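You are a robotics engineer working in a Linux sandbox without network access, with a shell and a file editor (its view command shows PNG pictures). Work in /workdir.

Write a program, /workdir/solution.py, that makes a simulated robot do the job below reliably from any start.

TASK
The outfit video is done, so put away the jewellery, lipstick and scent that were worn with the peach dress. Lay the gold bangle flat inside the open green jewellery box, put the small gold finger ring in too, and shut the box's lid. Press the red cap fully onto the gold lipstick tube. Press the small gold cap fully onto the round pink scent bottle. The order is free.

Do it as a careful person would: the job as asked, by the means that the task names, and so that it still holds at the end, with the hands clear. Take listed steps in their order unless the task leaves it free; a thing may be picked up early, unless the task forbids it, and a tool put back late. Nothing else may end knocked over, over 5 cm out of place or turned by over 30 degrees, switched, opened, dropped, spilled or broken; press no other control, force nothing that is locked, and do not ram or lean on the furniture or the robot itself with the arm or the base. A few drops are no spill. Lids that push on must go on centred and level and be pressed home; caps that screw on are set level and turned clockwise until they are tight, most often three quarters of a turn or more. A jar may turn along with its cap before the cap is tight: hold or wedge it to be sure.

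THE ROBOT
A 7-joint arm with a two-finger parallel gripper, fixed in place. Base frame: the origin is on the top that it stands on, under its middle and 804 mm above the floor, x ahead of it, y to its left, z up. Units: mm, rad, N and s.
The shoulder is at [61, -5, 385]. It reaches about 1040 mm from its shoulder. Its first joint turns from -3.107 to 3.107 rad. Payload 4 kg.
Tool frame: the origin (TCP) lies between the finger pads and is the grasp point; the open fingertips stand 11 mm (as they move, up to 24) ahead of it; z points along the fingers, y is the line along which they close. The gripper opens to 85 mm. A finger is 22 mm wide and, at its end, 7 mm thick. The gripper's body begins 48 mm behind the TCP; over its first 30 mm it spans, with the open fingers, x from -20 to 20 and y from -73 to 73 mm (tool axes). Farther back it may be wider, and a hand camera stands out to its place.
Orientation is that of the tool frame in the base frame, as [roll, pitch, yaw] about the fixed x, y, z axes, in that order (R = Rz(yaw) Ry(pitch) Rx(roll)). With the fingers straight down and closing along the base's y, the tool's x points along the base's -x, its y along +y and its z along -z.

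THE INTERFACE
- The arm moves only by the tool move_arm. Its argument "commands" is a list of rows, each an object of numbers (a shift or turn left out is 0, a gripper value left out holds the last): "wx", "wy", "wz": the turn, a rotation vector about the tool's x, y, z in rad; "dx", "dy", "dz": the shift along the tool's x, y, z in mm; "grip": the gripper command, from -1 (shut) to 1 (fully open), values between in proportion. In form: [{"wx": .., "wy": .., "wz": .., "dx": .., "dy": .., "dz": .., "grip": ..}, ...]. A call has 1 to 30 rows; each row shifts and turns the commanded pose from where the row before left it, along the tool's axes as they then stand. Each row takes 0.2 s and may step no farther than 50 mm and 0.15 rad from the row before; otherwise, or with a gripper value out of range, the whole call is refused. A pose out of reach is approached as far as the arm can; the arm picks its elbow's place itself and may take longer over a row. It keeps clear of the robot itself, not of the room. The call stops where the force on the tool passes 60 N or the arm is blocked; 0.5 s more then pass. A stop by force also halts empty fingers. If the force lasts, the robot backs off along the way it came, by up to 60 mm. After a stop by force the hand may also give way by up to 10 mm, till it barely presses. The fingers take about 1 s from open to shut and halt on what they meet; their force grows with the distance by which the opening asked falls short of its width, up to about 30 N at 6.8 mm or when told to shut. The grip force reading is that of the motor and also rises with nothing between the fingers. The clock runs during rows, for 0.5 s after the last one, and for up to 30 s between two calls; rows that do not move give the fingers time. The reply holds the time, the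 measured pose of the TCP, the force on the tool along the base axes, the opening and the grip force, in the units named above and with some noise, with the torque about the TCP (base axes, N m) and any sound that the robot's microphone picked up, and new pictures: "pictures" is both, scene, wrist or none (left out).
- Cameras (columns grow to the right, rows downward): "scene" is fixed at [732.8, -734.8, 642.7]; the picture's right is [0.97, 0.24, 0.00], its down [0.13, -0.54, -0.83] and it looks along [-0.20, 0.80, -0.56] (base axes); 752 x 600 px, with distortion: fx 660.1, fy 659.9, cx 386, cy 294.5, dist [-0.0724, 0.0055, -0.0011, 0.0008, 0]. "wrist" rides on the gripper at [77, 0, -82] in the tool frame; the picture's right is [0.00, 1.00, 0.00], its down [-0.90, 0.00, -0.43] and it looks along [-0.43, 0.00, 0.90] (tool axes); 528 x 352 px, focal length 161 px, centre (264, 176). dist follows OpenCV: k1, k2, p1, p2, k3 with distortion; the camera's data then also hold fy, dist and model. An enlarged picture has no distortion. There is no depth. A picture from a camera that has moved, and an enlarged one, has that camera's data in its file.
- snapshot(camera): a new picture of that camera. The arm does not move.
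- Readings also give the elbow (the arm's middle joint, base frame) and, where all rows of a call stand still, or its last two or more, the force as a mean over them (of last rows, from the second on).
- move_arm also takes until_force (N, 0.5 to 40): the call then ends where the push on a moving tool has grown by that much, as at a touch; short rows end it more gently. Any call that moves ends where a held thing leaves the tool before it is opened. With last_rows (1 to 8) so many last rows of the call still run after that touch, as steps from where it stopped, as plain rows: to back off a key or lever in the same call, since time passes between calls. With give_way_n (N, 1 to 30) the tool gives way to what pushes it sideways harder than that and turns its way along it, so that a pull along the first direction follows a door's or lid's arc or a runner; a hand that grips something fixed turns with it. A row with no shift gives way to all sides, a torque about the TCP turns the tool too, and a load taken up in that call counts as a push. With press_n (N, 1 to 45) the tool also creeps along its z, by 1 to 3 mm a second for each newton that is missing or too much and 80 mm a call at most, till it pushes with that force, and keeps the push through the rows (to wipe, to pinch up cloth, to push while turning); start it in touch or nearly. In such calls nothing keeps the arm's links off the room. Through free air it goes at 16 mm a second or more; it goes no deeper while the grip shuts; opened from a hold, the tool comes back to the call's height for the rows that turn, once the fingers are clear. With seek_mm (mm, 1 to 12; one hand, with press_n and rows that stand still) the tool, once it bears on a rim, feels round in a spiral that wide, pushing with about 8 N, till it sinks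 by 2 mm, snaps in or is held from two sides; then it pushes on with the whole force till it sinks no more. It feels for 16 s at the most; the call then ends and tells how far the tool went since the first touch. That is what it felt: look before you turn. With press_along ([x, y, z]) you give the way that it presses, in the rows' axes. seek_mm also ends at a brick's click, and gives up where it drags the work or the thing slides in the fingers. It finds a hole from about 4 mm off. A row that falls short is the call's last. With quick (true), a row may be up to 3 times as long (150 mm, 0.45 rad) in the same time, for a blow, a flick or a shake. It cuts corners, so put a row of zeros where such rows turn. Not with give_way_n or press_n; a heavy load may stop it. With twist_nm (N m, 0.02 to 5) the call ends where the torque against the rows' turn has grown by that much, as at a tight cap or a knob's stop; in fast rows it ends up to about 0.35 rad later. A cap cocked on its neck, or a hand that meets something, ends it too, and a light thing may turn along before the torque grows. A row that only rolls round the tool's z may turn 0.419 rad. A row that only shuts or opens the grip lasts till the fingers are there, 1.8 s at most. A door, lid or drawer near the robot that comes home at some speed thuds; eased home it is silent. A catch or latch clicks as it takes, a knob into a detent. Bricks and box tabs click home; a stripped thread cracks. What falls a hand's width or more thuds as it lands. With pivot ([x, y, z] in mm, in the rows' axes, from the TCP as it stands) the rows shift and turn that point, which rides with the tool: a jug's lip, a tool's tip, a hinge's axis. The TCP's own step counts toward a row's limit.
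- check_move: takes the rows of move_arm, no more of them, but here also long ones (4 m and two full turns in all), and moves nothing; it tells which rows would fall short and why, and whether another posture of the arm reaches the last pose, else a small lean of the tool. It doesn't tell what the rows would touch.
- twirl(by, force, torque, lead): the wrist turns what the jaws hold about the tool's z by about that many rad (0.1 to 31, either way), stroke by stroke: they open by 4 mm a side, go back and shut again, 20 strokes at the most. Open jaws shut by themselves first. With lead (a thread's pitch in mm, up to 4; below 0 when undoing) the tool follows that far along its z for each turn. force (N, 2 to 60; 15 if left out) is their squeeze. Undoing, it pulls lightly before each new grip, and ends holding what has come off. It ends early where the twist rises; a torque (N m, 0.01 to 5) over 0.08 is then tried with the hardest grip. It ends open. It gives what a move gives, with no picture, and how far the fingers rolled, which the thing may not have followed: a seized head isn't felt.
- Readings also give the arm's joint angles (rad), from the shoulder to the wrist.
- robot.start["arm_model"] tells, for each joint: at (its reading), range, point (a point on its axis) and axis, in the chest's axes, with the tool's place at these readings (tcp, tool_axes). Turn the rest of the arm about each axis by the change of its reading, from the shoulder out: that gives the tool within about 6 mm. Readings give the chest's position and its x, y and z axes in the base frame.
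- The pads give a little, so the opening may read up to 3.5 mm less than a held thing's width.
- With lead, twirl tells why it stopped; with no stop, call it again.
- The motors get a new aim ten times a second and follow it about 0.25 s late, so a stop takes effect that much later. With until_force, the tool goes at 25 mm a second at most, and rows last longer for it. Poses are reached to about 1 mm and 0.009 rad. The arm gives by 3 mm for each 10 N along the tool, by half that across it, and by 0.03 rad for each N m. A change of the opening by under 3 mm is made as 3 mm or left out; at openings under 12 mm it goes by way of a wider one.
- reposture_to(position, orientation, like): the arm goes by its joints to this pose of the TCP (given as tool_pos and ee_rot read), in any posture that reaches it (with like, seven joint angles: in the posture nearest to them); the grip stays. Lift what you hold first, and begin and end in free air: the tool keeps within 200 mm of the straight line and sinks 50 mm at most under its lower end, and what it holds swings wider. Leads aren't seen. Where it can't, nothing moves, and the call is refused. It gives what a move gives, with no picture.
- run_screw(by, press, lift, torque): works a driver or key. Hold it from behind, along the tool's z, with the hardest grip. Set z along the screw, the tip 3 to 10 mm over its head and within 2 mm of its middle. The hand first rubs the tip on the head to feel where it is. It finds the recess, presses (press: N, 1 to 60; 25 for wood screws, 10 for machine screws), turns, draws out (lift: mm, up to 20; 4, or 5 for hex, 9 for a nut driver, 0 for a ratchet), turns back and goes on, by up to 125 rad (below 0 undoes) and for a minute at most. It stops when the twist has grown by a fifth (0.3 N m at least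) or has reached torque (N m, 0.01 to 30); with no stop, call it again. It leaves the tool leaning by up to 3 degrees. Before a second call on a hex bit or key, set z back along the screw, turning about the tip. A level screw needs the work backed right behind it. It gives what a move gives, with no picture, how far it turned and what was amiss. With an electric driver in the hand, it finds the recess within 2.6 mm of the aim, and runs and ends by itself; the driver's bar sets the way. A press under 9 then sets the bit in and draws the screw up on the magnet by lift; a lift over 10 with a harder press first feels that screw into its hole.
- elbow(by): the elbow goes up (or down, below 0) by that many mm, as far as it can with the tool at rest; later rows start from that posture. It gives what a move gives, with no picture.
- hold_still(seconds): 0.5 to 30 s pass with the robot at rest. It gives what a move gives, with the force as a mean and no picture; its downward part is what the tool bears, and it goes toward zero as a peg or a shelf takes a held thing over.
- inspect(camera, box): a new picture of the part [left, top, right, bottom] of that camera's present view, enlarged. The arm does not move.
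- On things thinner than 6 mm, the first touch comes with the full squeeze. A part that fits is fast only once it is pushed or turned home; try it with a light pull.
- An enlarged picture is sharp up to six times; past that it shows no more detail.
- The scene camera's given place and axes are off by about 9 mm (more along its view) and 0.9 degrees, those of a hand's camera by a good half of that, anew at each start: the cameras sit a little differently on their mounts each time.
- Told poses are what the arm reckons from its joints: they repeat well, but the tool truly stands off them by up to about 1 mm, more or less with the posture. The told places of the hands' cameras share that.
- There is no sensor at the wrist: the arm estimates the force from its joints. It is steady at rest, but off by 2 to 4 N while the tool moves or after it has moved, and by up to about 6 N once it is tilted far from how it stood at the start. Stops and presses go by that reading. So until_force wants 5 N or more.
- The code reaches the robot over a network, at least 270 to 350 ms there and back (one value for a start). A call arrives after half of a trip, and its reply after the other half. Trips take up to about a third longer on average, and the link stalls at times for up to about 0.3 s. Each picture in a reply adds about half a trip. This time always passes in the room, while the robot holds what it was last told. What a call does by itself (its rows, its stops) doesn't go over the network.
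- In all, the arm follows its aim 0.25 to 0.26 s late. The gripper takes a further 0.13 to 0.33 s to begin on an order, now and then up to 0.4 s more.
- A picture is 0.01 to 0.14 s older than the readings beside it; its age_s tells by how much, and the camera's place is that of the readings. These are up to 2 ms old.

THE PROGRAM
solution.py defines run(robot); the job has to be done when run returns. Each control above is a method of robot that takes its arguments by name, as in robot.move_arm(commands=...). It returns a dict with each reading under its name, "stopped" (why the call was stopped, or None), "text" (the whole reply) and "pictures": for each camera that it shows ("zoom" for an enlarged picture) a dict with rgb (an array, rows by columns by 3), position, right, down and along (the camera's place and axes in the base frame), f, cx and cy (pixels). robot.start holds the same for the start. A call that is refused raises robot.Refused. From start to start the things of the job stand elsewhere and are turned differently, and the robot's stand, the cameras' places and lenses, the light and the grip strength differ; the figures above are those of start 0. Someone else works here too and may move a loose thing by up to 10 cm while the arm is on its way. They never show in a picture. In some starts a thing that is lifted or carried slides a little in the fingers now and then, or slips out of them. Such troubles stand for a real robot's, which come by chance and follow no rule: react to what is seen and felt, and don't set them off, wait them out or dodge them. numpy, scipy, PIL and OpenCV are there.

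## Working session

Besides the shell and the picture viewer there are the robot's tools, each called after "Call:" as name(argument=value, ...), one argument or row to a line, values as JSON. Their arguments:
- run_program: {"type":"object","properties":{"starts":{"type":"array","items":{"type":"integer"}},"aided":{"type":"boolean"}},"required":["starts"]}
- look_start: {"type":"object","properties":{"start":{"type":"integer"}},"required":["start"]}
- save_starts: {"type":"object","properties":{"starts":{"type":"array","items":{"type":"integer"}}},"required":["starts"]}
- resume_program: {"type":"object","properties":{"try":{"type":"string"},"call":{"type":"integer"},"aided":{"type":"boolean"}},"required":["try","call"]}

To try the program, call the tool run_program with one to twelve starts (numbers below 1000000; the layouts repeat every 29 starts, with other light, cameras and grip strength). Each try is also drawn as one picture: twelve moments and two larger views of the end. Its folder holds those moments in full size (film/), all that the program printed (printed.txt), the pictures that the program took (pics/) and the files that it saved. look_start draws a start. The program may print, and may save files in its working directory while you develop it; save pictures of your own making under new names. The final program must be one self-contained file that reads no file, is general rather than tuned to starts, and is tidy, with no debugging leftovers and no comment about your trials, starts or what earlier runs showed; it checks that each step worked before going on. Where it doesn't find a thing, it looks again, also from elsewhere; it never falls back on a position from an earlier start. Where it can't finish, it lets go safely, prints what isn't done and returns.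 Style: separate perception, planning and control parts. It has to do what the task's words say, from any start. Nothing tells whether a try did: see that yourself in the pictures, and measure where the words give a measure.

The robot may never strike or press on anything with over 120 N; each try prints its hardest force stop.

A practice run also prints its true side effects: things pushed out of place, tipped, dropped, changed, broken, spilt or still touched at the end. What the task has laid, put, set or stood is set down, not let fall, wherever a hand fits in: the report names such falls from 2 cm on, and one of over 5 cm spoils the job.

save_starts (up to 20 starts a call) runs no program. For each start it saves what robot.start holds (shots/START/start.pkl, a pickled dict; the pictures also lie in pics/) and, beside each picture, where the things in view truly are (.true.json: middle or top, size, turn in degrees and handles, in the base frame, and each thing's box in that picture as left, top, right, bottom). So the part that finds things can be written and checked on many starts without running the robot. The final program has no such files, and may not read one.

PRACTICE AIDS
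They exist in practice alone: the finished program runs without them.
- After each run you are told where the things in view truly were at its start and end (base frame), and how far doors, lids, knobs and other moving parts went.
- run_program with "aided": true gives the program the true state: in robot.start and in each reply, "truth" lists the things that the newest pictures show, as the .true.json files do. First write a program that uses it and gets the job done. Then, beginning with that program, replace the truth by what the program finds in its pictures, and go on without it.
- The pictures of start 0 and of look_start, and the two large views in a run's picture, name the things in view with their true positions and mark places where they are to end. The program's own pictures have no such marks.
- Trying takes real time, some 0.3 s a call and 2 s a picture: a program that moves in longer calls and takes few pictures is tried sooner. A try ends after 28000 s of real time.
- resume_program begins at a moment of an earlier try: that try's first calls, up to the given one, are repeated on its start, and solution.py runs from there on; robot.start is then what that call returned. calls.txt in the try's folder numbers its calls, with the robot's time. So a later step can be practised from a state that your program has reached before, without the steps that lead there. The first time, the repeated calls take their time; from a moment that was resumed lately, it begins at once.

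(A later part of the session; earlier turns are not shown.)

```bash
cd /workdir; cat runs/048_start317/log.txt | cut -c1-220 | head -150
```

```text
> withdraw #0 cpu 0
> get_bearings #0 cpu 0
   #4 detect jewellery box [(0.61, [526.0, 28.0, 37.0])]
   #4 detect scent bottle [(0.55, [849.0, -322.0, 33.0]), (0.24, [462.0, 205.0, 33.0])]
   #4 detect lipstick [(0.74, [476.0, 183.0, 31.0]), (0.47, [912.0, -233.0, 31.0]), (0.24, [987.0, -183.0, 31.0])]
   #4 detect red cap [(0.6, [386.0, 208.0, 20.0])]
   #4 detect bangle [(0.86, [789.0, -90.0, 3.0])]
   #4 detect gold cap [(0.91, [916.0, -237.0, 10.0]), (0.36, [672.0, 5.0, 10.0]), (0.32, [1018.0, -214.0, 10.0])]
   #4 detect ring [(0.8, [676.0, -1.0, 2.0]), (0.26, [980.0, -187.0, 2.0]), (0.21, [1106.0, -14.0, 2.0])]
   #5 t 24.8 rows 1 g=-0.29  [488.4, -239.2, 336.2] [3.142, 0.0, -3.14] f [0.0, 0.1, 0.0] w 30.3 q [-0.2  0.5  0.4  1.5 -0.2  1.2 -2.4]  
> search jewellery box #5 cpu 21
   #6 t 26.0 rows elbow   [488.4, -239.2, 336.2] [3.142, 0.0, -3.14] f [0.0, 0.1, -0.1] w 30.3 q [-0.2  0.5  0.4  1.5 -0.2  1.2 -2.4]  
   #7 t 32.9 rows 30   [587.1, 2.9, 379.4] [3.138, 0.157, -0.239] f [0.0, -0.3, 0.3] w 30.3 q [-0.1  0.7 -0.3  1.   0.1  1.6 -0.3]  
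   #8 t 34.5 rows 4   [589.7, 31.8, 384.0] [3.136, 0.176, 0.058] f [0.4, -0.5, -0.1] w 30.3 q [-0.1  0.7 -0.3  0.9  0.2  1.7 -0.1]  
   #9 detect jewellery box [(0.76, [519.0, 33.0, 37.0])]
   #10 fit jewellery box 1 sup 0.73 [520.21  33.85  -8.26] moved [-3.1   1.51 -8.26] rot [0.   0.   2.18] lid 99.6 ERR [-4.79  0.85 -4.26] tilt 0
> search scent bottle #10 cpu 22
   #11 t 41.4 rows 20   [728.3, -273.2, 249.7] [-3.138, -0.525, -0.391] f [0.4, -0.5, 0.5] w 30.3 q [-0.5  0.8 -0.2  1.3  0.2  0.5 -0.2]  
   #12 detect scent bottle [(0.49, [843.0, -315.0, 33.0])]
   #13 fit scent bottle 1 sup 0.98 [ 844.77 -314.88   -5.68] moved [ 1.69 -0.75 -5.68] rot [0. 0. 0.]  ERR [-1.23  2.12 -3.48] tilt 0
> search lipstick #13 cpu 22
   #14 t 48.5 rows 25   [503.1, 194.6, 284.5] [3.141, 0.176, 0.419] f [0.6, -0.6, -0.6] w 30.3 q [ 0.2  0.7 -0.4  1.3  0.2  1.3 -0.2]  
   #15 detect lipstick [(0.71, [471.0, 188.0, 31.0]), (0.21, [632.0, 146.0, 31.0])]
   #16 fit lipstick 1 sup 0.96 [468.73 187.45  -7.53] moved [-2.57 -0.89 -7.53] rot [0. 0. 0.]  ERR [-5.27 -0.55 -4.73] tilt 0
> search red cap #16 cpu 22
   #17 t 51.3 rows elbow   [503.6, 193.9, 284.2] [3.141, 0.175, 0.417] f [-1.3, 1.0, -0.1] w 30.3 q [ 0.3  0.7 -0.2  1.4  0.1  1.3 -0.1]  
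   #18 t 53.3 rows 6   [411.6, 224.1, 268.8] [3.14, 0.175, 0.565] f [-0.2, -0.7, 0.1] w 30.3 q [ 0.4  0.5 -0.3  1.6  0.2  1.2 -0.1]  
   #19 detect red cap [(0.69, [379.0, 213.0, 20.0])]
   #20 fit red cap 1 sup 0.95 [376.61 210.68  -8.22] moved [-3.21 -1.76 -8.22] rot [0. 0. 0.]  ERR [-5.39 -1.32 -4.62] tilt 0
> search bangle #20 cpu 22
   #21 t 59.4 rows 20   [697.2, -78.6, 225.7] [-3.137, -0.346, -0.122] f [0.3, -0.8, 0.6] w 30.3 q [-0.2  0.7 -0.1  1.5  0.1  0.6 -0.1]  
   #22 detect bangle [(0.75, [785.0, -84.0, 3.0])]
   #23 fit bangle 1 sup 0.93 [786.65 -85.18 -10.53] moved [  1.34  -0.1  -10.53] rot [0. 0. 0.]  ERR [-1.35  1.82 -6.73] tilt 0
> search ring #23 cpu 22
   #24 t 63.1 rows 8   [664.2, -0.3, 244.7] [3.138, -0.003, -0.002] f [0.9, -0.9, -0.1] w 30.3 q [-0.   0.8 -0.1  1.1  0.1  1.2 -0. ]  
   #25 detect ring [(0.8, [673.0, 5.0, 2.0])]
   #26 fit ring 1 sup 0.99 [670.95   4.67 -10.01] moved [ -2.04   0.15 -10.01] rot [0. 0. 0.]  ERR [-4.05  0.67 -6.11] tilt 0
> search gold cap #26 cpu 22
   #27 t 68.4 rows 15   [790.3, -202.6, 217.8] [-3.136, -0.518, -0.274] f [-0.5, -0.5, 0.3] w 30.3 q [-0.3  0.9 -0.   1.2  0.   0.5 -0. ]  
   #28 detect gold cap [(0.87, [909.0, -231.0, 10.0])]
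   #29 fit gold cap 1 sup 0.98 [ 912.29 -231.85  -10.16] moved [  3.01  -0.6  -10.16] rot [0. 0. 0.]  ERR [ 0.29  1.15 -6.91] tilt 0
> calibrate #29 cpu 23
   #30 t 75.5 rows 25   [594.3, 102.0, 202.3] [-3.141, -0.304, -0.892] f [0.6, 0.1, 0.6] w 30.3 q [ 0.6  0.7  0.5  1.6 -0.   0.7 -1.1]  
   #31 fit ring 1 sup 1.00 [675.38   6.29 -11.42] moved [  1.8   -2.33 -11.42] rot [0. 0. 0.]  ERR [ 0.38  2.29 -7.52] tilt 0
   #32 t 79.8 rows 14   [673.9, 13.9, 202.5] [-3.142, -0.004, -1.693] f [-0.3, 2.8, 0.1] w 30.3 q [ 0.2  0.9  0.5  1.1 -0.4  1.2 -1.5]  
   #33 fit ring 1 sup 1.00 [677.76   7.86 -10.4 ] moved [  0.41   2.37 -10.4 ] rot [0. 0. 0.]  ERR [ 2.76  3.86 -6.5 ] tilt 0
   #34 t 81.8 rows elbow   [673.9, 14.6, 201.7] [-3.14, -0.004, -1.691] f [0.2, 0.3, 0.8] w 30.3 q [ 0.2  0.9  0.4  1.1 -0.3  1.2 -1.5]  
   #35 t 84.1 rows 7   [677.8, 43.5, 332.9] [3.14, 0.004, -1.692] f [0.3, 0.6, -1.1] w 30.3 q [ 0.2  0.8  0.4  0.9 -0.3  1.5 -1.6]  
   #36 fit ring 1 sup 0.99 [678.44   7.27 -10.32] moved [  0.29   1.09 -10.32] rot [0. 0. 0.]  ERR [ 3.44  3.27 -6.42] tilt 0
   #37 t 89.2 rows 18   [633.3, 4.0, 330.8] [3.142, 0.0, 0.007] f [0.2, 0.7, 0.2] w 30.3 q [ 0.   0.7  0.   1.1 -0.   1.3  0. ]  
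   #38 fit ring 1 sup 0.99 [671.03   5.25 -10.24] moved [ -1.25  -0.05 -10.24] rot [0. 0. 0.]  ERR [-3.97  1.25 -6.34] tilt 0
   #39 t 94.3 rows 18   [678.5, -35.3, 332.1] [3.14, 0.002, 1.705] f [-1.7, 0.5, -0.4] w 30.3 q [-0.2  0.8 -0.3  0.8  0.3  1.5  1.6]  
   #40 fit ring 1 sup 1.00 [674.13  -1.83 -10.53] moved [ -0.03  -1.08 -10.53] rot [0. 0. 0.]  ERR [-0.87 -5.83 -6.63] tilt 0
   #41 t 97.2 rows 7   [674.2, -4.8, 201.9] [-3.138, -0.002, 1.711] f [-1.1, -0.8, 0.6] w 30.3 q [-0.2  0.9 -0.3  1.1  0.3  1.2  1.6]  
   #42 fit ring 1 sup 0.99 [674.89  -1.98 -10.44] moved [  0.12  -2.8  -10.44] rot [0. 0. 0.]  ERR [-0.11 -5.98 -6.54] tilt 0
   #43 t 99.2 rows elbow   [674.2, -5.1, 202.3] [-3.138, -0.002, 1.711] f [-0.3, 0.3, -0.5] w 30.3 q [-0.1  0.9 -0.2  1.1  0.1  1.1  1.6]  
   #44 t 102.8 rows 14   [595.2, -94.0, 204.5] [3.141, -0.298, 0.906] f [0.4, -0.3, -0.8] w 30.3 q [-0.4  0.7 -0.2  1.6 -0.2  0.8  1.4]  
   #45 fit ring 1 sup 0.99 [672.72   2.01 -11.  ] moved [  1.55   1.89 -11.  ] rot [0. 0. 0.]  ERR [-2.28 -1.99 -7.1 ] tilt 0
   #46 t 107.6 rows 17   [663.3, 5.3, 191.5] [3.138, -0.003, 0.005] f [-0.9, 0.1, -0.8] w 30.3 q [ 0.2  0.9  0.3  1.2 -0.3  1.1  0.2]  
   #47 fit ring 1 sup 0.99 [670.87   4.6  -10.16] moved [ -2.47  -0.18 -10.16] rot [0. 0. 0.]  ERR [-4.13  0.6  -6.26] tilt 0
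   #48 t 110.8 rows 8   [563.9, -87.2, 201.4] [-3.136, -0.001, 0.005] f [0.2, 1.2, -1.5] w 30.3 q [-0.   0.7  0.3  1.6 -0.2  0.9  0.4]  
   #49 fit ring 1 sup 1.00 [671.05   4.85  -9.57] moved [ 0.92  3.08 -9.57] rot [0. 0. 0.]  ERR [-3.95  0.85 -5.67] tilt 0
   #50 t 114.4 rows 11   [562.1, 94.0, 201.9] [-3.14, 0.003, 0.01] f [-0.3, -0.5, -0.3] w 30.3 q [ 0.4  0.7  0.3  1.6 -0.2  0.9  0. ]  
   #51 fit ring 1 sup 1.00 [671.24   4.45 -10.57] moved [  1.18  -3.54 -10.57] rot [0. 0. 0.]  ERR [-3.76  0.45 -6.67] tilt 0
   #52 t 118.1 rows 11   [577.5, 3.6, 250.6] [-3.141, -0.452, 0.009] f [-0.5, 0.2, -1.3] w 30.3 q [ 0.1  0.4  0.2  2.  -0.3  0.3  0.3]  
   #53 fit ring 1 sup 0.99 [674.19   5.11 -11.37] moved [  1.9   -0.12 -11.37] rot [0. 0. 0.]  ERR [-0.81  1.11 -7.47] tilt 0
   #54 t 121.6 rows 10   [612.9, 3.8, 211.9] [3.14, 0.251, 0.003] f [-2.3, 1.4, 0.4] w 30.3 q [ 0.1  0.9  0.3  1.  -0.2  1.4  0.1]  
   #55 fit ring 1 sup 1.00 [669.8    4.58  -8.52] moved [-1.21  0.08 -8.52] rot [0. 0. 0.]  ERR [-5.2   0.58 -4.62] tilt 0
mount [-0.07 -2.17 -7.02] [-0.07  0.27  0.15] [675.49   3.23  -2.24] dq [ 0.    0.18  0.02  0.39 -0.31 -0.22 -0.02] [0.07 0.07 0.1  0.11 0.01 0.01 0.02 0.05 0.08 0.05 0.07 0.05]
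> withdraw #55 cpu 24
> stow bangle #55 cpu 24
> locate bangle #55 cpu 24
> search bangle #55 cpu 24
   #56 watch jewellery box here 0.61 off 4 there 0.61 off 4 
   #56 watch scent bottle here 0.00 off 22 there 0.00 off 147 
   #56 watch lipstick here 0.62 off 0 there 0.62 off 0 
   #56 watch red cap here 0.53 off 4 there 0.53 off 4 
   #57 t 126.5 rows 11   [694.0, -76.1, 218.1] [3.14, -0.349, -0.113] f [0.0, -0.2, -0.4] w 30.3 q [ 0.   0.7  0.3  1.5 -0.3  0.6  0.3]  
   #58 detect bangle [(0.86, [789.0, -87.0, -1.0])]
   #59 fit bangle 1 sup 0.92 [788.72 -87.22  -3.98] moved [ 0.01 -0.14  0.16] rot [0. 0. 0.]  ERR [ 0.72 -0.22 -0.18] tilt 0
> bring bangle jewellery box #59 cpu 24
> locate jewellery box #59 cpu 24
> search jewellery box #59 cpu 24
   #60 watch jewellery box here 0.61 off 4 there 0.61 off 4 
   #60 watch scent bottle here 0.00 off 22 there 0.00 off 74 
   #60 watch lipstick here 0.63 off 1 there 0.63 off 1 
   #60 watch red cap here 0.53 off 4 there 0.53 off 4 
   #61 t 132.0 rows 14   [583.7, 36.1, 375.8] [3.14, 0.175, 0.067] f [-0.1, 0.0, 0.4] w 30.3 q [ 0.2  0.7  0.3  1.  -0.2  1.7  0.1]  
   #62 detect jewellery box [(0.79, [524.0, 31.0, 33.0]), (0.44, [423.0, 83.0, 33.0])]
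   #63 fit jewellery box 1 sup 0.71 [525.31  31.98  -3.29] moved [1.3  1.04 0.85] rot [0.   0.   1.97] lid 99.6 ERR [ 0.31 -1.02  0.71] tilt 0
   plan plan_transfer [756.54 -87.22  20.  ] twist -1.45 tilt 0 span 704 
   plan plan_transfer [524.31  12.95  26.  ] twist -0.26 tilt 0 span 467 
> measure jewellery box #63 cpu 28
   #64 watch jewellery box here 0.61 off 4 there 0.61 off 4 
   #64 watch scent bottle here 0.07 off 7 there 0.07 off 0 
   #64 watch lipstick here 0.63 off 1 there 0.63 off 1 
   #64 watch red cap here 0.53 off 4 there 0.53 off 4 
   #65 t 141.0 rows 12   [505.0, 71.4, 234.3] [3.14, 0.002, -0.229] f [0.4, -0.9, 0.2] w 30.3 q [ 0.4  0.5  0.4  1.8 -0.2  0.9 -0.2]  
   #67 t 143.6 rows 6   [490.1, 4.7, 234.0] [3.141, 0.002, -0.229] f [0.7, 2.2, -0.7] w 30.3 q [ 0.3  0.5  0.4  1.8 -0.2  0.9 -0. ]  
   #68 fit jewellery box 2 sup 0.70 [525.15  32.09  -3.96] moved [0.39 1.17 0.17] rot [ 0.    0.   -0.01] lid 99.8 ERR [ 0.15 -0.91  0.04] tilt 0
   plan plan_transfer [756.54 -87.22  20.  ] twist -1.45 tilt 0 span 704 
   plan plan_transfer [524.46  13.07  26.  ] twist -0.26 tilt 0 span 467 
> take #68 cpu 32
   #69 t 148.7 rows 1 g=-0.48  [490.1, 4.8, 233.8] [3.14, 0.002, -0.227] f [0.8, 2.2, -0.7] w 22.4 q [ 0.3  0.5  0.4  1.8 -0.2  0.9 -0. ]  
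> measure bangle #69 cpu 32
   #70 watch jewellery box here 0.61 off 4 there 0.61 off 4 
   #70 watch scent bottle here 0.45 off 0 there 0.45 off 0 
   #70 watch lipstick here 0.63 off 1 there 0.63 off 1 
   #70 watch red cap here 0.53 off 4 there 0.53 off 1 
   #71 t 153.6 rows 17   [761.9, -23.7, 115.7] [-3.138, -0.172, -0.639] f [-1.9, -0.6, 0.5] w 22.4 q [ 0.2  1.2  0.5  0.9 -0.4  1.  -0.5]  
   #73 t 155.6 rows elbow   [761.8, -23.5, 116.0] [-3.136, -0.172, -0.639] f [0.3, 0.3, -0.4] w 22.4 q [ 0.2  1.1  0.4  0.9 -0.3  1.  -0.5]  
   #74 t 157.7 rows 6   [719.4, -79.2, 115.7] [3.141, -0.181, -0.646] f [0.1, -0.4, 0.0] w 22.4 q [ 0.1  1.   0.4  1.2 -0.3  0.8 -0.4]  
   #75 fit bangle 2 sup 0.90 [788.7  -87.17  -4.24] moved [-0.04  0.05 -0.11] rot [0. 0. 0.]  ERR [ 0.7  -0.17 -0.44] tilt 0
   #76 t 161.9 rows 13   [756.3, -88.2, 41.0] [-3.141, 0.003, -1.571] f [-0.5, -0.2, 0.5] w 22.4 q [-0.   1.4  0.5  0.6 -0.5  1.2 -1.3]  
   #77 t 163.2 rows 1   [756.7, -84.9, 40.6] [3.135, 0.002, -1.571] f [-0.7, 0.0, -0.3] w 22.4 q [-0.   1.4  0.5  0.6 -0.5  1.2 -1.3]  
   #78 t 164.3 rows 1   [756.6, -88.4, 40.2] [-3.138, -0.003, -1.571] f [0.0, -0.1, -0.2] w 22.4 q [-0.   1.4  0.5  0.6 -0.5  1.2 -1.3]  
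   #79 t 165.3 rows 1   [755.9, -87.7, 40.8] [-3.138, -0.003, -1.571] f [-0.1, -0.4, -0.1] w 22.4 q [-0.   1.4  0.5  0.6 -0.5  1.2 -1.3]  
   #80 watch jewellery box here 0.61 off 4 there 0.61 off 4 
   #80 watch scent bottle here 0.22 off 0 there 0.22 off 0 
   #80 watch lipstick here 0.64 off 1 there 0.64 off 1 
   #80 watch red cap here 0.53 off 4 there 0.53 off 3 
> sees_in_place #80 cpu 32
   #81 fit bangle 1 sup 0.90 [788.81 -87.41  -4.1 ] moved [ 0.11 -0.23  0.04] rot [0. 0. 0.]  ERR [ 0.81 -0.41 -0.3 ] tilt 0
   #82 t 168.9 rows 6  F [757.1, -86.4, 20.3] [-3.142, 0.003, -1.571] f [-0.8, -0.3, 0.8] w 22.1 q [-0.   1.4  0.5  0.6 -0.5  1.2 -1.3]  stopped in row 6: the force on the tool changed by as much as was asked; the comman
   #83 t 170.8 rows 1 g=-1.00  [756.5, -87.0, 20.6] [3.135, 0.0, -1.571] f [-0.4, 0.5, 0.6] w 8.5 q [-0.   1.4  0.5  0.6 -0.5  1.2 -1.3]  
   #85 fit bangle 1 sup 0.42 [ -0.38 -32.72  24.56] moved [0.   0.48 0.  ] rot [0. 0. 0.]  INHAND
   #85 fit bangle 1 sup 0.89 [  0.87 -32.33  24.59] moved [1.25 0.39 0.03] rot [0.09 0.1  0.02]  INHAND
   #86 REL bangle [  0.76 -31.51  21.38] believed [ -0.38 -32.7   21.76] tilt 1 
   #86 t 173.2 rows 2   [756.5, -87.3, 40.4] [3.141, 0.003, -1.571] f [-0.6, 0.0, -1.7] w 8.5 q [-0.   1.4  0.5  0.6 -0.5  1.2 -1.3]  
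   #87 watch jewellery box here 0.61 off 4 there 0.61 off 4 
   #87 watch scent bottle here 0.22 off 0 there 0.22 off 0 
   #87 watch lipstick here 0.62 off 0 there 0.62 off 0 
   #87 watch red cap here 0.52 off 4 there 0.52 off 4 
   #88 t 180.7 rows 21   [575.2, -112.7, 89.1] [3.133, -0.005, -0.227] f [1.2, -0.7, -0.7] w 8.5 q [-0.1  0.9  0.1  1.6 -0.1  0.7  0.1]  
   #89 t 181.7 rows 1   [575.4, -112.7, 90.4] [3.132, -0.005, -0.227] f [0.5, 0.0, -0.3] w 8.5 q [-0.1  0.9  0.1  1.6 -0.1  0.7  0.1]  
> sees_in_place #89 cpu 34
   #90 fit jewellery box 1 sup 0.99 [524.65  32.52  -4.32] moved [-0.49  0.43 -0.18] rot [ 0.    0.   -0.27] lid 99.8 ERR [-0.35 -0.48 -0.32] tilt 0
   #91 fit bangle 1 sup 0.90 [  0.58 -32.41  24.84] moved [-0.26 -0.08  0.26] rot [-0.05 -0.58 -0.08]  INHAND
   #92 t 185.9 rows 10   [525.4, 13.3, 91.3] [3.134, 0.005, -0.227] f [-0.1, -0.8, -1.3] w 8.5 q [ 0.1  0.8  0.1  1.8 -0.2  0.5 -0.1]  
> set_down #92 cpu 34
   #93 t 189.8 rows 16  F [525.8, 12.6, 26.4] [3.138, 0.0, -0.227] f [0.0, 0.0, 1.5] w 8.5 q [ 0.1  1.   0.1  1.8 -0.2  0.4 -0.1]  stopped in row 15: the force on the tool changed by as much as was asked; the commanded p
   #94 t 190.9 rows 1   [524.9, 12.3, 27.5] [3.138, 0.0, -0.227] f [0.5, -0.4, -0.8] w 8.5 q [ 0.1  1.   0.1  1.8 -0.2  0.4 -0.1]  
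   #95 t 192.3 rows 1 g=-0.61  [524.9, 12.2, 27.5] [3.138, 0.0, -0.227] f [0.6, -0.3, -0.5] w 16.3 q [ 0.1  1.   0.1  1.8 -0.2  0.4 -0.1]  
   #96 t 194.0 rows 4   [524.6, 13.0, 90.1] [3.127, 0.0, -0.227] f [-0.3, 0.3, -0.9] w 16.3 q [ 0.1  0.8  0.1  1.8 -0.2  0.5 -0.1]  
> is_stowed bangle #96 cpu 34
   #97 watch jewellery box here 0.51 off 4 there 0.51 off 4 
   #97 watch scent bottle here 0.45 off 0 there 0.45 off 0 
   #97 watch lipstick here 0.62 off 1 there 0.62 off 1 
   #97 watch red cap here 0.53 off 4 there 0.53 off 4 
   #98 t 197.5 rows 10   [536.9, 79.6, 110.7] [-3.14, 0.349, -0.427] f [-0.8, 0.9, -1.3] w 16.3 q [ 0.1  1.   0.1  1.4 -0.3  1.1 -0.3]  
```

```bash
cd /workdir; wc -l src/*; cat src/g_job.py
```

```text
    24 src/a_head.py
   231 src/b_shapes.py
   283 src/c_vision.py
   269 src/d_cameras.py
   618 src/e_planning.py
   138 src/f_control.py
   586 src/g_job.py
  2149 total
# ======================================================================================
# The job
# ======================================================================================

ROUNDS, ATTEMPTS = 3, 4
HARMLESS_FALL = 25.0
DEPTH_SLACK = 15.0        # how far the hand camera may sit off along its view
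TELLING_SUPPORT = 0.7     # the share of its outline that tells a thing from another of its colour and girth
CAP_GAP = 2.5             # the largest gap that is measured under a cap that is home
RIM_SEARCH = [(0, 0), (0, -0.8), (-0.8, 0), (0.8, 0), (0, 0.8), (-1, -1), (1, -1), (1, 1), (-1, 1),
              (0, -1.7), (-1.7, 0), (1.7, 0), (0, 1.7)]
SEARCH_PLACES = [(520, -0.1), (400, 0.7), (760, -0.3), (330, 1.4), (780, 0.4), (300, -0.2), (620, 1.0)]


class Job:
    """Knows where the things are and what the hand holds, and does the steps."""

    def __init__(self, robot):
        self.arm = Arm(robot)
        self.cameras = Cameras(robot, self.arm)
        self.table = 0.0
        self.edge = None          # of the table
        self.things = {}          # those that the hand camera has confirmed
        self.hints = {}           # where the scene camera suggests them
        self.clutter = {}         # round each thing
        self.fallen = {}          # how far each thing fell that has not been set down since
        self.vacated = []         # things as they lay where they were taken from
        self.failures = []        # poses of the tool at the setbacks of the present step
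        self.lids = (LID_OPEN,)   # the angles at which the lid may be
        self.held = None          # the thing in the hand, in the hand camera's frame
        self.held_look = None     # the same as the pictures show it, in the tool frame

    # ---- what is known ----

    def note(self, thing):
        """Record a thing, and give it as recorded: the box or a hoop that is about on the table is right on it."""
        height = thing.points()[:, 2].min() - self.table
        self.things[thing.name] = thing.shifted(UP * -height) if thing.name in (BOX, *HOOPS) and height < 3 else thing
        return self.things[thing.name]

    def others(self, *names):
        return [thing for name, thing in self.things.items() if name not in names]

    @property
    def all_clutter(self):
        return np.vstack([np.empty((0, 2)), *self.clutter.values()])

    def room(self, *without):
        return Room.among(self.table, self.others(*without), self.all_clutter, self.failures)

    def room_at(self, base, name):
        """The room for putting a thing on `base`; hoops in the box are too low to be in the way."""
        return self.room(name, *(HOOPS if base == BOX else [base]))

    @property
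    def grip(self):
        """The tool's pose in the frame of the held thing."""
        return (self.cameras.seat @ self.held.pose).inverse()

    def load(self, tool):
        """The held thing, with the tool at a pose."""
        return replace(self.held, pose=tool @ self.grip.inverse())

    @property
    def body(self):
        """Points of the hand and of its load, in the tool frame."""
        if not self.held:
            return hand_points(round(self.arm.opening))
        return carried_body(self.held.name, self.grip, HOLDS[self.held.name].sag)

    @property
    def hand_screens(self):
        """What the hand and its load hide from the hand camera, in the tool frame."""
        return hand_screens(round(self.arm.opening)) + (self.load(ORIGIN).screens() if self.held else [])

    def guesses(self, name):
        """The attitudes in which a thing is looked for."""
        if name not in self.fallen:
            return guesses_for(name, self.table, self.lids)
        known, box = self.things.get(name), self.things.get(BOX)
        is_far_from_box = box and known and outside(box, known.middle) >= 120
        return fallen_guesses(name, self.table, None if is_far_from_box else box)

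    def is_on_table(self, point, margin=0.0):
        return within_reach(point, margin) and (not self.edge or self.edge.local(point)[0] < 25 + margin)

    def spots(self, name):
        """The places, as (cost, pose), at which a thing may end."""
        if name in SOCKETS:
            return [(0, self.things[SOCKETS[name].base].pose.shifted(UP * SOCKETS[name].home))]
        box = self.things[BOX]
        return floor_spots(box, *(hoop for hoop in self.others(name) if hoop.name in HOOPS and lies_in(hoop, box)))

    def free_places(self):
        """The places on the table from which things have been taken."""
        return [thing.middle for thing in self.vacated if thing.points()[:, 2].min() < self.table + 4]

    # ---- moving and looking ----

    def route(self, goal, *without):
        box = self.things.get(BOX)
        hazards = self.held and (box if box and box.lid > LID_SHUT else None, self.edge)
        return plan_route(self.arm.pose, self.arm.twist, goal, self.body, self.room(*without), hazards)

    def travel(self, goal, *without):
        """Take the hand to a pose, clear of all the things but those named."""
        if not self.held:
            self.arm.raise_elbow()
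        _, poses = self.route(goal, *without)
        if poses is None:
            self.failures.append(goal)
            raise Setback("there is no clear way for the hand")
        self.arm.go(poses)

    def watch(self):
        """Follow, roughly, the tall things that someone has moved; gives their names."""
        if self.cameras.scene_skew is None:
            return []
        view = self.cameras.glance()
        moved = [displaced(view, self.things[name], self.others(name)) for name in TALL_THINGS if name in self.things]
        return [self.note(thing).name for thing in moved if thing]

    def views_of(self, thing, distance, shifts, **wishes):
        """Poses from which to look at a thing."""
        self.watch()
        point = thing.pose.apply(UP * (60 if thing.name == BOX else thing.height * 0.7))
        room = self.room() if thing.name == BOX else self.room(thing.name)
        return plan_views(point, distance, shifts, self.cameras.seat, self.body, room, **wishes)

    def close_up(self, thing, margin):
        points = thing.points()
        middle = (points.min(0) + points.max(0)) / 2
        return self.cameras.close_up(middle, np.linalg.norm(points - middle, axis=1).max() + margin)

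    def examine(self, name, view, allowed):
        """Look closely at a view's candidates for a thing, and note the first that proves to be it."""
        others = self.others(name)
        for candidate in candidates(view, self.guesses(name), others, allowed):
            close = self.close_up(candidate, 15)
            if name in self.fallen:
                thing = interpret([close], candidate.middle, self.guesses(name), others)
            else:
                thing = confirm([close], candidate, others, 6, DEPTH_SLACK, TELLING_SUPPORT)
                thing = thing and close.slid(thing, candidate.middle[2])
            if thing:
                self.note(thing)
                self.clutter[name] = clutter_in(view, self.table, self.things.values(), self.arm.pose.apply(self.body))
                return close
        return None

    def look_round(self, hint, sides):
        """Look for a thing near a place, from up to so many sides."""
        def is_near(point, margin):
            return flat_distance(point, hint.middle) < 170 + margin and self.is_on_table(point, margin)

        tried = []
        for _ in range(sides):
            self.travel(self.views_of(hint, 420 if hint.name == BOX else 330, [0], avoid=tried)[0])
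            view = self.close_up(hint, 130)
            tried.append(view.pose.p)
            close = self.examine(hint.name, view, is_near)
            if close:
                return close
        return None

    def search(self, name):
        """A close view of a thing: where it was, where the scene camera shows it, or else anywhere on the table."""
        hints = [self.things[name]] if name in self.things else self.hints.pop(name, [])[:1]
        close = hints and self.look_round(hints[0], 3 if name in self.fallen else 2)
        if not close:
            self.things.pop(name, None)
            for hint in candidates(self.cameras.overview("scene"), self.guesses(name), [], self.is_on_table)[:2]:
                close = close or self.look_round(hint, 2)
        for distance, angle in SEARCH_PLACES:
            if not close:
                self.travel(self.views_of(Thing(RING, level(table_place(distance, angle, self.table))), 400, [0])[0])
                close = self.examine(name, self.cameras.overview("wrist"), self.is_on_table)
        if not close:
            if name in HOLDS:
                self.fallen.setdefault(name, 0.0)
            raise Setback(f"the {name} is not to be seen")
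        return close

    def locate(self, name):
        """Find a thing; if it has fallen, also tell from several sides how it lies."""
        views = [self.search(name)]
        if name in self.fallen:
            thing = self.things[name]
            for _ in range(2):
                self.travel(self.views_of(thing, 200, [0], slant=0.6, avoid=[view.pose.p for view in views])[0])
                views.append(self.close_up(thing, 20))
            self.note(interpret(views[1:], thing.middle, self.guesses(name), self.others(name)) or thing)
        return self.things[name]

    def views_from_two_sides(self, thing, like):
        """Close views of a thing from two places near the orientation `like`."""
        views = []
        for pose in self.views_of(thing, 270 if thing.name == BOX else 185, [-35, 35], like=like):
            self.travel(pose)
            views.append(self.close_up(thing, 12))
        return views

    def measure(self, name, like):
        """Place a thing exactly, with the hand near the orientation `like`."""
        thing = confirm(self.views_from_two_sides(self.things[name], like), self.things[name], self.others(name), 8, 3)
        if not thing:
            raise Setback(f"the {name} is not where it was")
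        return self.note(thing)

    def sees_in_place(self, thing, tolerance):
        screens = [self.arm.pose.apply(screen) for screen in self.hand_screens] + screens_of(self.others(thing.name))
        return is_unmoved(self.close_up(thing, 10), thing, screens, tolerance)

    def hover_over(self, thing, hover, *without):
        """Go to a pose over a thing, and make sure that the thing is still there and no other has come near."""
        self.travel(hover, *without)
        self.arm.settle(hover, 1.0)
        for name in self.watch():
            raise Setback(f"the {name} has been moved")
        if not self.sees_in_place(thing, 5 if thing.name == BOX else 2.5):
            raise Setback(f"the {thing.name} is not where it was")

    def sightings(self, thing, poses):
        """Where the hand camera shows a thing from each of the poses, as (view, joint screws, pixel)."""
        for pose in poses:
            self.travel(pose)
            view = self.close_up(thing, 28)
            seen = confirm([view], thing, [], 28, DEPTH_SLACK)
            if seen:
                yield view, self.arm.screws, view.project(seen.middle)

    def calibrate(self):
        """Measure the hand camera's mount, the joints' offsets and the table's height from views all round a thing.

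        Each retry settles for less, since a rough measurement is better than none.
        """
        needed, tolerance = max(6, 9 - len(self.failures)), 0.7 * 1.7 ** len(self.failures)
        plans = [(self.things[name], calibration_poses(self.things[name].middle, self.cameras.seat, self.room()))
                 for name in (RING, BANGLE, GOLD_CAP, RED_CAP) if name in self.things]
        for thing, poses in sorted(plans, key=lambda plan: -len(plan[1])):
            sightings = list(self.sightings(thing, poses)) if len(poses) >= needed else []
            if len(sightings) >= needed:
                mount, offsets, middle, misses = solve_calibration(sightings, thing.middle)
                table = middle[2] - thing.height / 2
                if np.sum(misses > tolerance) <= 1 and abs(table) < 12:
                    self.cameras.mount, self.arm.offsets, self.table = mount, offsets, table
                    return
        raise Setback("the hand camera could not be calibrated")

    def get_bearings(self):
        """Find all the things and the table's edge, and measure how the two cameras sit."""
        scene = self.cameras.overview("scene")
        self.hints = survey(scene, self.table)
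        self.arm.grip(30)
        views = {}
        for name in (*TALL_THINGS, *HOOPS, GOLD_CAP):    # last the cap, which has the outline of the ring
            try:
                views[name] = self.search(name)
            except Setback as setback:
                print(f"Looking round: {setback}.")
        self.calibrate()
        for name, view in views.items():
            old, true_view = self.things[name], view.placed(view.pose @ self.cameras.mount)
            place = true_view.at_height(view.project(old.middle), self.table + old.height / 2)
            self.things[name] = old.shifted(place - old.middle)
        self.edge = table_edge(self.all_clutter, [ORIGIN.p, *(thing.pose.p for thing in self.things.values())])
        self.cameras.scene_skew = skew_of(scene, [self.things[name] for name in TALL_THINGS if name in views])

    # ---- handling ----

    def is_holding(self):
        return self.arm.opening > HOLDS[self.held.name].width - 3.8

    def check_grip(self):
        """Make sure that the thing is still held, and allow for any slide between the fingers."""
        if not self.is_holding():
            raise Setback(f"the {self.held.name} is not in the hand")
        seat, thing = self.cameras.seat, self.load(ORIGIN)
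        view = self.close_up(self.load(self.arm.pose), 10)
        near, fingers = view.placed(seat), hand_screens(round(self.arm.opening))
        if self.held_look is None:
            thing = fit([near], thing, (0, 2), 3, fingers).thing
        result = fit([near], self.held_look or thing, (2, 1, 2, 0.01, 0.03, 0.01), 4, fingers)
        if self.held_look is None:
            self.held_look = result.thing
        elif result.support > 0.5 and outline_shift(near, result.thing, self.held_look) > 0.8:
            thing = replace(thing, pose=result.thing.pose @ self.held_look.pose.inverse() @ thing.pose)
            self.held_look = result.thing
        self.held = replace(thing, pose=seat.inverse() @ thing.pose)
        return view

    def take(self, thing, visit):
        """Pick a thing up by a Visit planned for it; gives the Visit as it was made."""
        name, hold, excess = thing.name, HOLDS[thing.name], excess_width(thing, visit.pose.R)
        self.arm.grip(hold.opening + excess)
        measured = self.measure(name, visit.pose.R)
        visit = visit.shifted(measured.middle - thing.middle)
        self.hover_over(measured, visit.hover, name)
        # A hoop is so thin that the fingertips have to rest on what it lies on.
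        touched = self.arm.feel(visit.pose.shifted(UP * -6 * (name in HOOPS)))
        if touched and self.arm.pose.p[2] > visit.pose.p[2] + 3:
            self.arm.go([visit.hover], 20)
            raise Setback(f"the fingers met something above the {name}")
        if name in SOCKETS:
            self.arm.settle(visit.pose, 1.0, 2)
        self.arm.grip(0)
        if not -3.8 < self.arm.opening - hold.width < 3.8 + excess:
            self.arm.grip(hold.opening + excess)
            self.arm.go([visit.hover], 20)
            raise Setback(f"the fingers did not close on the {name}")
        camera = self.close_up(measured, 10).pose
        self.held, self.held_look = replace(measured, pose=camera.inverse() @ measured.pose), None
        self.vacated.append(self.things.pop(name))
        self.check_grip()
        self.arm.go([visit.hover], 20)
        return visit

    def set_down(self, visit):
        """From the hover, lower the held thing until it is borne; let go and draw back."""
        self.arm.settle(visit.hover, 1.0)
        self.arm.feel(visit.pose.shifted(UP * -12))
        if not self.is_holding():
            raise Setback(f"the {self.held.name} slipped out")
        self.arm.rise(1.0)
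        self.let_go()
        self.arm.go([visit.hover], 20)

    def let_go(self):
        """Open the fingers; how the thing lies is unsure until it has been looked at."""
        name = self.held.name
        self.things[name], self.held, self.fallen[name] = self.load(self.arm.pose), None, 0.0
        self.arm.grip(max(release_opening(name), self.arm.opening + 8))

    def put_back(self):
        """Set the held thing down where a thing was taken from, or else right below."""
        self.check_grip()
        spots = [(flat_distance(place, self.arm.pose.p) / 50, level([*place[:2], self.table + 2]))
                 for place in self.free_places()]
        _, visit = plan_visit(spots, self.grip, carried_body(self.held.name, self.grip), self.room(), 30)
        if visit and self.route(visit.hover)[1]:
            self.travel(visit.hover)
        else:
            height = self.load(self.arm.pose).pose.p[2] - self.table
            visit = Visit(self.arm.pose.shifted(UP * -height), self.arm.pose)
        self.set_down(visit)

    def transfer(self, name, base):
        """The Visits that pick a thing up and put it in its place on `base`."""
        visits = plan_transfer(self.things[name], self.room(name), self.spots(name), self.room_at(base, name))
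        if visits is None:
            raise Setback(f"the hand cannot take the {name} as it lies")
        return visits

    def placing(self, base):
        """The Visit that puts the held thing in its place on `base`."""
        name = self.held.name
        _, visit = plan_placing(name, self.grip, self.arm.pose.p, self.spots(name), self.room_at(base, name))
        if visit is None:
            raise Setback(f"the {name} cannot be put in its place with this grip")
        return visit

    def approach(self, base):
        """Carry the held thing to beside its place on `base`, from where that can be seen; gives the Visit there."""
        visit, target, room = self.placing(base), self.things[base], self.room_at(base, self.held.name)

        def wish(pose):
            shown = shown_share(self.cameras.prospect(ORIGIN), self.hand_screens, pose.local(target.landmark()))
            return 3 * max(0, 0.7 - shown) + self.route(pose)[0]

        offsets = gate_offsets(visit.hover, self.body, target) if base == BOX else [45 * bearing(a) for a in SPINS[::3]]
        lookout = plan_lookout(visit.hover, offsets, self.arm.pose, wish, self.body, room)
        self.travel(lookout)
        self.arm.settle(lookout, 3.0, 2)
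        return visit

    def bring(self, name, base):
        """Take a thing that has been located and hold it over its place on `base`; gives the Visit there."""
        self.locate(base)
        self.measure(base, self.transfer(name, base)[1].pose.R)
        self.take(self.things[name], self.transfer(name, base)[0])
        visit = base not in self.watch() and self.approach(base)
        if not visit or not self.sees_in_place(self.things[base], 5 if base == BOX else 2):
            self.locate(base)
            self.measure(base, self.placing(base).pose.R)
            visit = self.approach(base)
        self.check_grip()
        self.arm.go([visit.hover], 15)
        return visit

    def draw_out(self, ring):
        """If upright fingers cannot get round the ring, draw it over the table to where they can."""
        drawing = plan_drawing(ring, self.room(RING))
        if drawing:
            visit, way = drawing
            self.arm.grip(DRAWING_OPENING)
            self.hover_over(ring, visit.hover, RING)
            self.arm.feel(visit.pose.shifted(UP * -6))
            self.arm.go([self.arm.pose.shifted(way - UP * 0.5)], 5)
            self.arm.go([self.arm.pose.shifted(visit.hover.p - visit.pose.p)], 10)
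            self.things[RING] = ring.shifted(way)
            self.locate(RING)

    def stand_up(self, name):
        """Turn a fallen cap, grip by grip, until it stands on its mouth."""
        for _ in range(5):
            cap = self.locate(name)
            if cap.axis[2] > 0.7:
                del self.fallen[name]
                return
            spots = [cap.middle] * bool(cap.middle[2] < self.table + 30) + self.free_places()
            _, visits = plan_righting(cap, self.room(name), spots)
            if visits is None:
                raise Setback(f"the hand cannot take the {name} as it lies")
            self.take(cap, visits[0])
            self.travel(visits[1].hover)
            self.set_down(visits[1])
        raise Setback(f"the {name} does not stand upright")

    def lay_again(self, hoop):
        """Lift a hoop that has fallen into the box and set it down properly, if the fingers fit round it."""
        room = self.room(hoop.name)
        visits = plan_transfer(hoop, room, [(0, hoop.pose)], room)
        if visits:
            self.set_down(self.take(hoop, visits[0]))

    def push_home(self, cap):
        """Press a cap that sits loosely on its place, from above with the shut fingers."""
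        self.arm.grip(0)
        visit = plan_pushing(cap, self.room(cap.name, SOCKETS[cap.name].base))
        self.hover_over(cap, visit.hover)
        self.arm.go([visit.pose.shifted(UP * 4)], 5)
        self.arm.press(visit.pose, np.inf, visit.pose.p[2] - self.gap_under(cap))
        self.arm.go([visit.hover], 20)

    def is_stowed(self, name):
        """Whether a hoop is seen to lie in the box, near where it is thought to be."""
        box, thought = self.things[BOX], self.things.get(name)
        if not thought:
            return False
        flat = Thing(name, level([*thought.middle[:2], box.pose.p[2] + BOX_FLOOR]))
        views = self.views_from_two_sides(flat, self.arm.pose.R)
        hoop = interpret(views, thought.middle, [flat, thought], self.others(name))
        self.things[name] = hoop or thought
        return bool(hoop) and lies_in(hoop, box)

    def gap_under(self, cap):
        """How far a cap stands above its home."""
        socket = SOCKETS[cap.name]
        return cap.pose.p[2] - self.things[socket.base].pose.p[2] - socket.home

    # ---- the steps ----

    def stow(self, name):
        """Lay the bangle or the ring in the box."""
        hoop = self.locate(name)
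        if BOX not in self.things or not lies_in(hoop, self.things[BOX]):
            if name == RING:
                self.draw_out(hoop)
            self.set_down(self.bring(name, BOX))
        elif self.fallen.get(name, 0) > HARMLESS_FALL:
            self.lay_again(hoop)
        if not self.is_stowed(name):
            raise Setback(f"the {name} does not lie properly in the box")
        self.fallen[name] = 0.0

    def shut_lid(self, _):
        """Make sure that both hoops are in the box, and ease the lid down by its knob."""
        box = self.locate(BOX)
        for name in HOOPS:
            if box.lid > LID_SHUT and not self.is_stowed(name):
                self.stow(name)
                box = self.locate(BOX)
        if box.lid > LID_SHUT:
            self.arm.grip(KNOB_WIDTH + 16)
            box = self.measure(BOX, plan_closing(box, self.room(BOX, *HOOPS))[0].R)
            above, first, *arc = plan_closing(box, self.room(BOX, *HOOPS))
            self.hover_over(box, above)
            self.lids = (LID_OPEN, 0.0)
            if self.arm.feel(first):
                raise Setback("the fingers met the lid")
            self.arm.settle(first, 1.0, 2)
            self.arm.grip(0)
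            if abs(self.arm.opening - KNOB_WIDTH) > 4.5:
                self.arm.grip(KNOB_WIDTH + 16)
                raise Setback("the fingers did not close on the knob")
            self.arm.follow(arc[:-1], 5)
            self.arm.feel(arc[-1].shifted(UP * -6), 1.0)
            self.things[BOX], short = replace(box, lid=0.0), self.arm.pose.p[2] - arc[-1].p[2]
            self.arm.grip(KNOB_WIDTH + 16)
            self.arm.rise(50)
            if short > 6:
                raise Setback("the lid did not come right down")
        if self.measure(BOX, self.arm.pose.R).lid > LID_SHUT:
            raise Setback("the lid is not shut")

    def put_on(self, name):
        """Take a cap, guide it onto its place and press; tells whether it snapped."""
        socket = SOCKETS[name]
        if name in self.fallen:
            self.stand_up(name)
        else:
            self.locate(name)
        visit = self.bring(name, socket.base)
        mouth = self.check_grip().pose.apply(self.held.pose.p)
        home = self.arm.pose.shifted(self.things[socket.base].pose.apply(UP * socket.home) - mouth)
        rim = home.p[2] + socket.rim - socket.home
        for offset in RIM_SEARCH:
            line = home.shifted(turn(UP * heading_of(home.R)) @ [*offset, 0])
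            self.arm.settle(line.shifted(UP * (rim + 4 - line.p[2])), 0.35)
            outcome = self.arm.press(line, rim, home.p[2])
            if not self.is_holding():
                raise Setback(f"the {name} slipped out")
            if outcome != "rim":
                self.let_go()
                self.arm.rise(45)
                return outcome == "home"
            self.arm.rise(8)
        self.arm.go([visit.hover], 20)
        raise Setback(f"the {name} catches on the rim")

    def seated(self, name):
        """The cap, measured, if it sits on the thing that it belongs to; else None."""
        socket = SOCKETS[name]
        cap, base = self.things.get(name), self.things.get(socket.base)
        if not cap or not base or flat_distance(cap.middle, base.middle) > 15:
            return None
        views = self.views_from_two_sides(cap, attitude(heading_of(self.arm.pose.R), 0.5))
        guesses = [Thing(name, base.pose.shifted(UP * height)) for height in np.arange(socket.home, socket.rim + 12, 4)]
        best = max((fit(views, guess, (1, 1, 3), 2.5) for guess in guesses), key=lambda result: result.support)
        if best.support < 0.55:
            return None
        self.things[name] = best.thing
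        return best.thing

    def cap(self, name):
        """Press a cap fully onto the thing that it belongs to."""
        snapped = False
        cap = self.seated(name)
        if not cap:
            snapped = self.put_on(name)
            cap = self.seated(name)
        if cap and (not snapped or self.gap_under(cap) > CAP_GAP):
            self.push_home(cap)
            cap = self.seated(name)
        if not cap or self.gap_under(cap) > CAP_GAP:
            raise Setback(f"the {name} is not on")

    def withdraw(self):
        """Note a thing that has slipped out, put back one that is still held, and get the hand clear."""
        if self.held and not self.is_holding():
            name, place = self.held.name, self.load(self.arm.pose).pose.p
            self.things[name], self.held = Thing(name, level([*place[:2], self.table])), None
            self.fallen[name] = place[2] - self.table
        if self.held:
            self.put_back()
        self.arm.rise(max(0, self.table + CLUTTER_HEIGHT - self.arm.pose.apply(self.body)[:, 2].min()))
        self.arm.unwind()

    def attempt(self, step, *arguments):
        """Do a step, retrying after setbacks; tells whether it got done."""
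        self.failures = []
        for _ in range(ATTEMPTS):
            try:
                self.withdraw()
                step(*arguments)
                return True
            except Exception as trouble:    # whatever it is, the hand must not be left holding or touching anything
                print(f"Setback: {trouble}.")
                self.failures.append(self.arm.pose)
        return False


def run(robot):
    """Do each step that is due, come back to those that failed, and tell what is left undone."""
    job = Job(robot)
    job.attempt(job.get_bearings)
    left = {BANGLE: (job.stow, "the bangle is not in the box"), RING: (job.stow, "the ring is not in the box"),
            BOX: (job.shut_lid, "the lid is not shut"),
            RED_CAP: (job.cap, "the lipstick is not capped"), GOLD_CAP: (job.cap, "the scent is not capped")}
    for _ in range(ROUNDS):
        for name, (step, _) in list(left.items()):
            is_due = name != BOX or left.keys().isdisjoint(HOOPS)
            if is_due and job.attempt(step, name):
                del left[name]
    undone = [what for _, what in left.values()] + ["the hand is not clear"] * (not job.attempt(job.withdraw))
    print("Not done: " + "; ".join(undone) + "." if undone else "All done.")
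```

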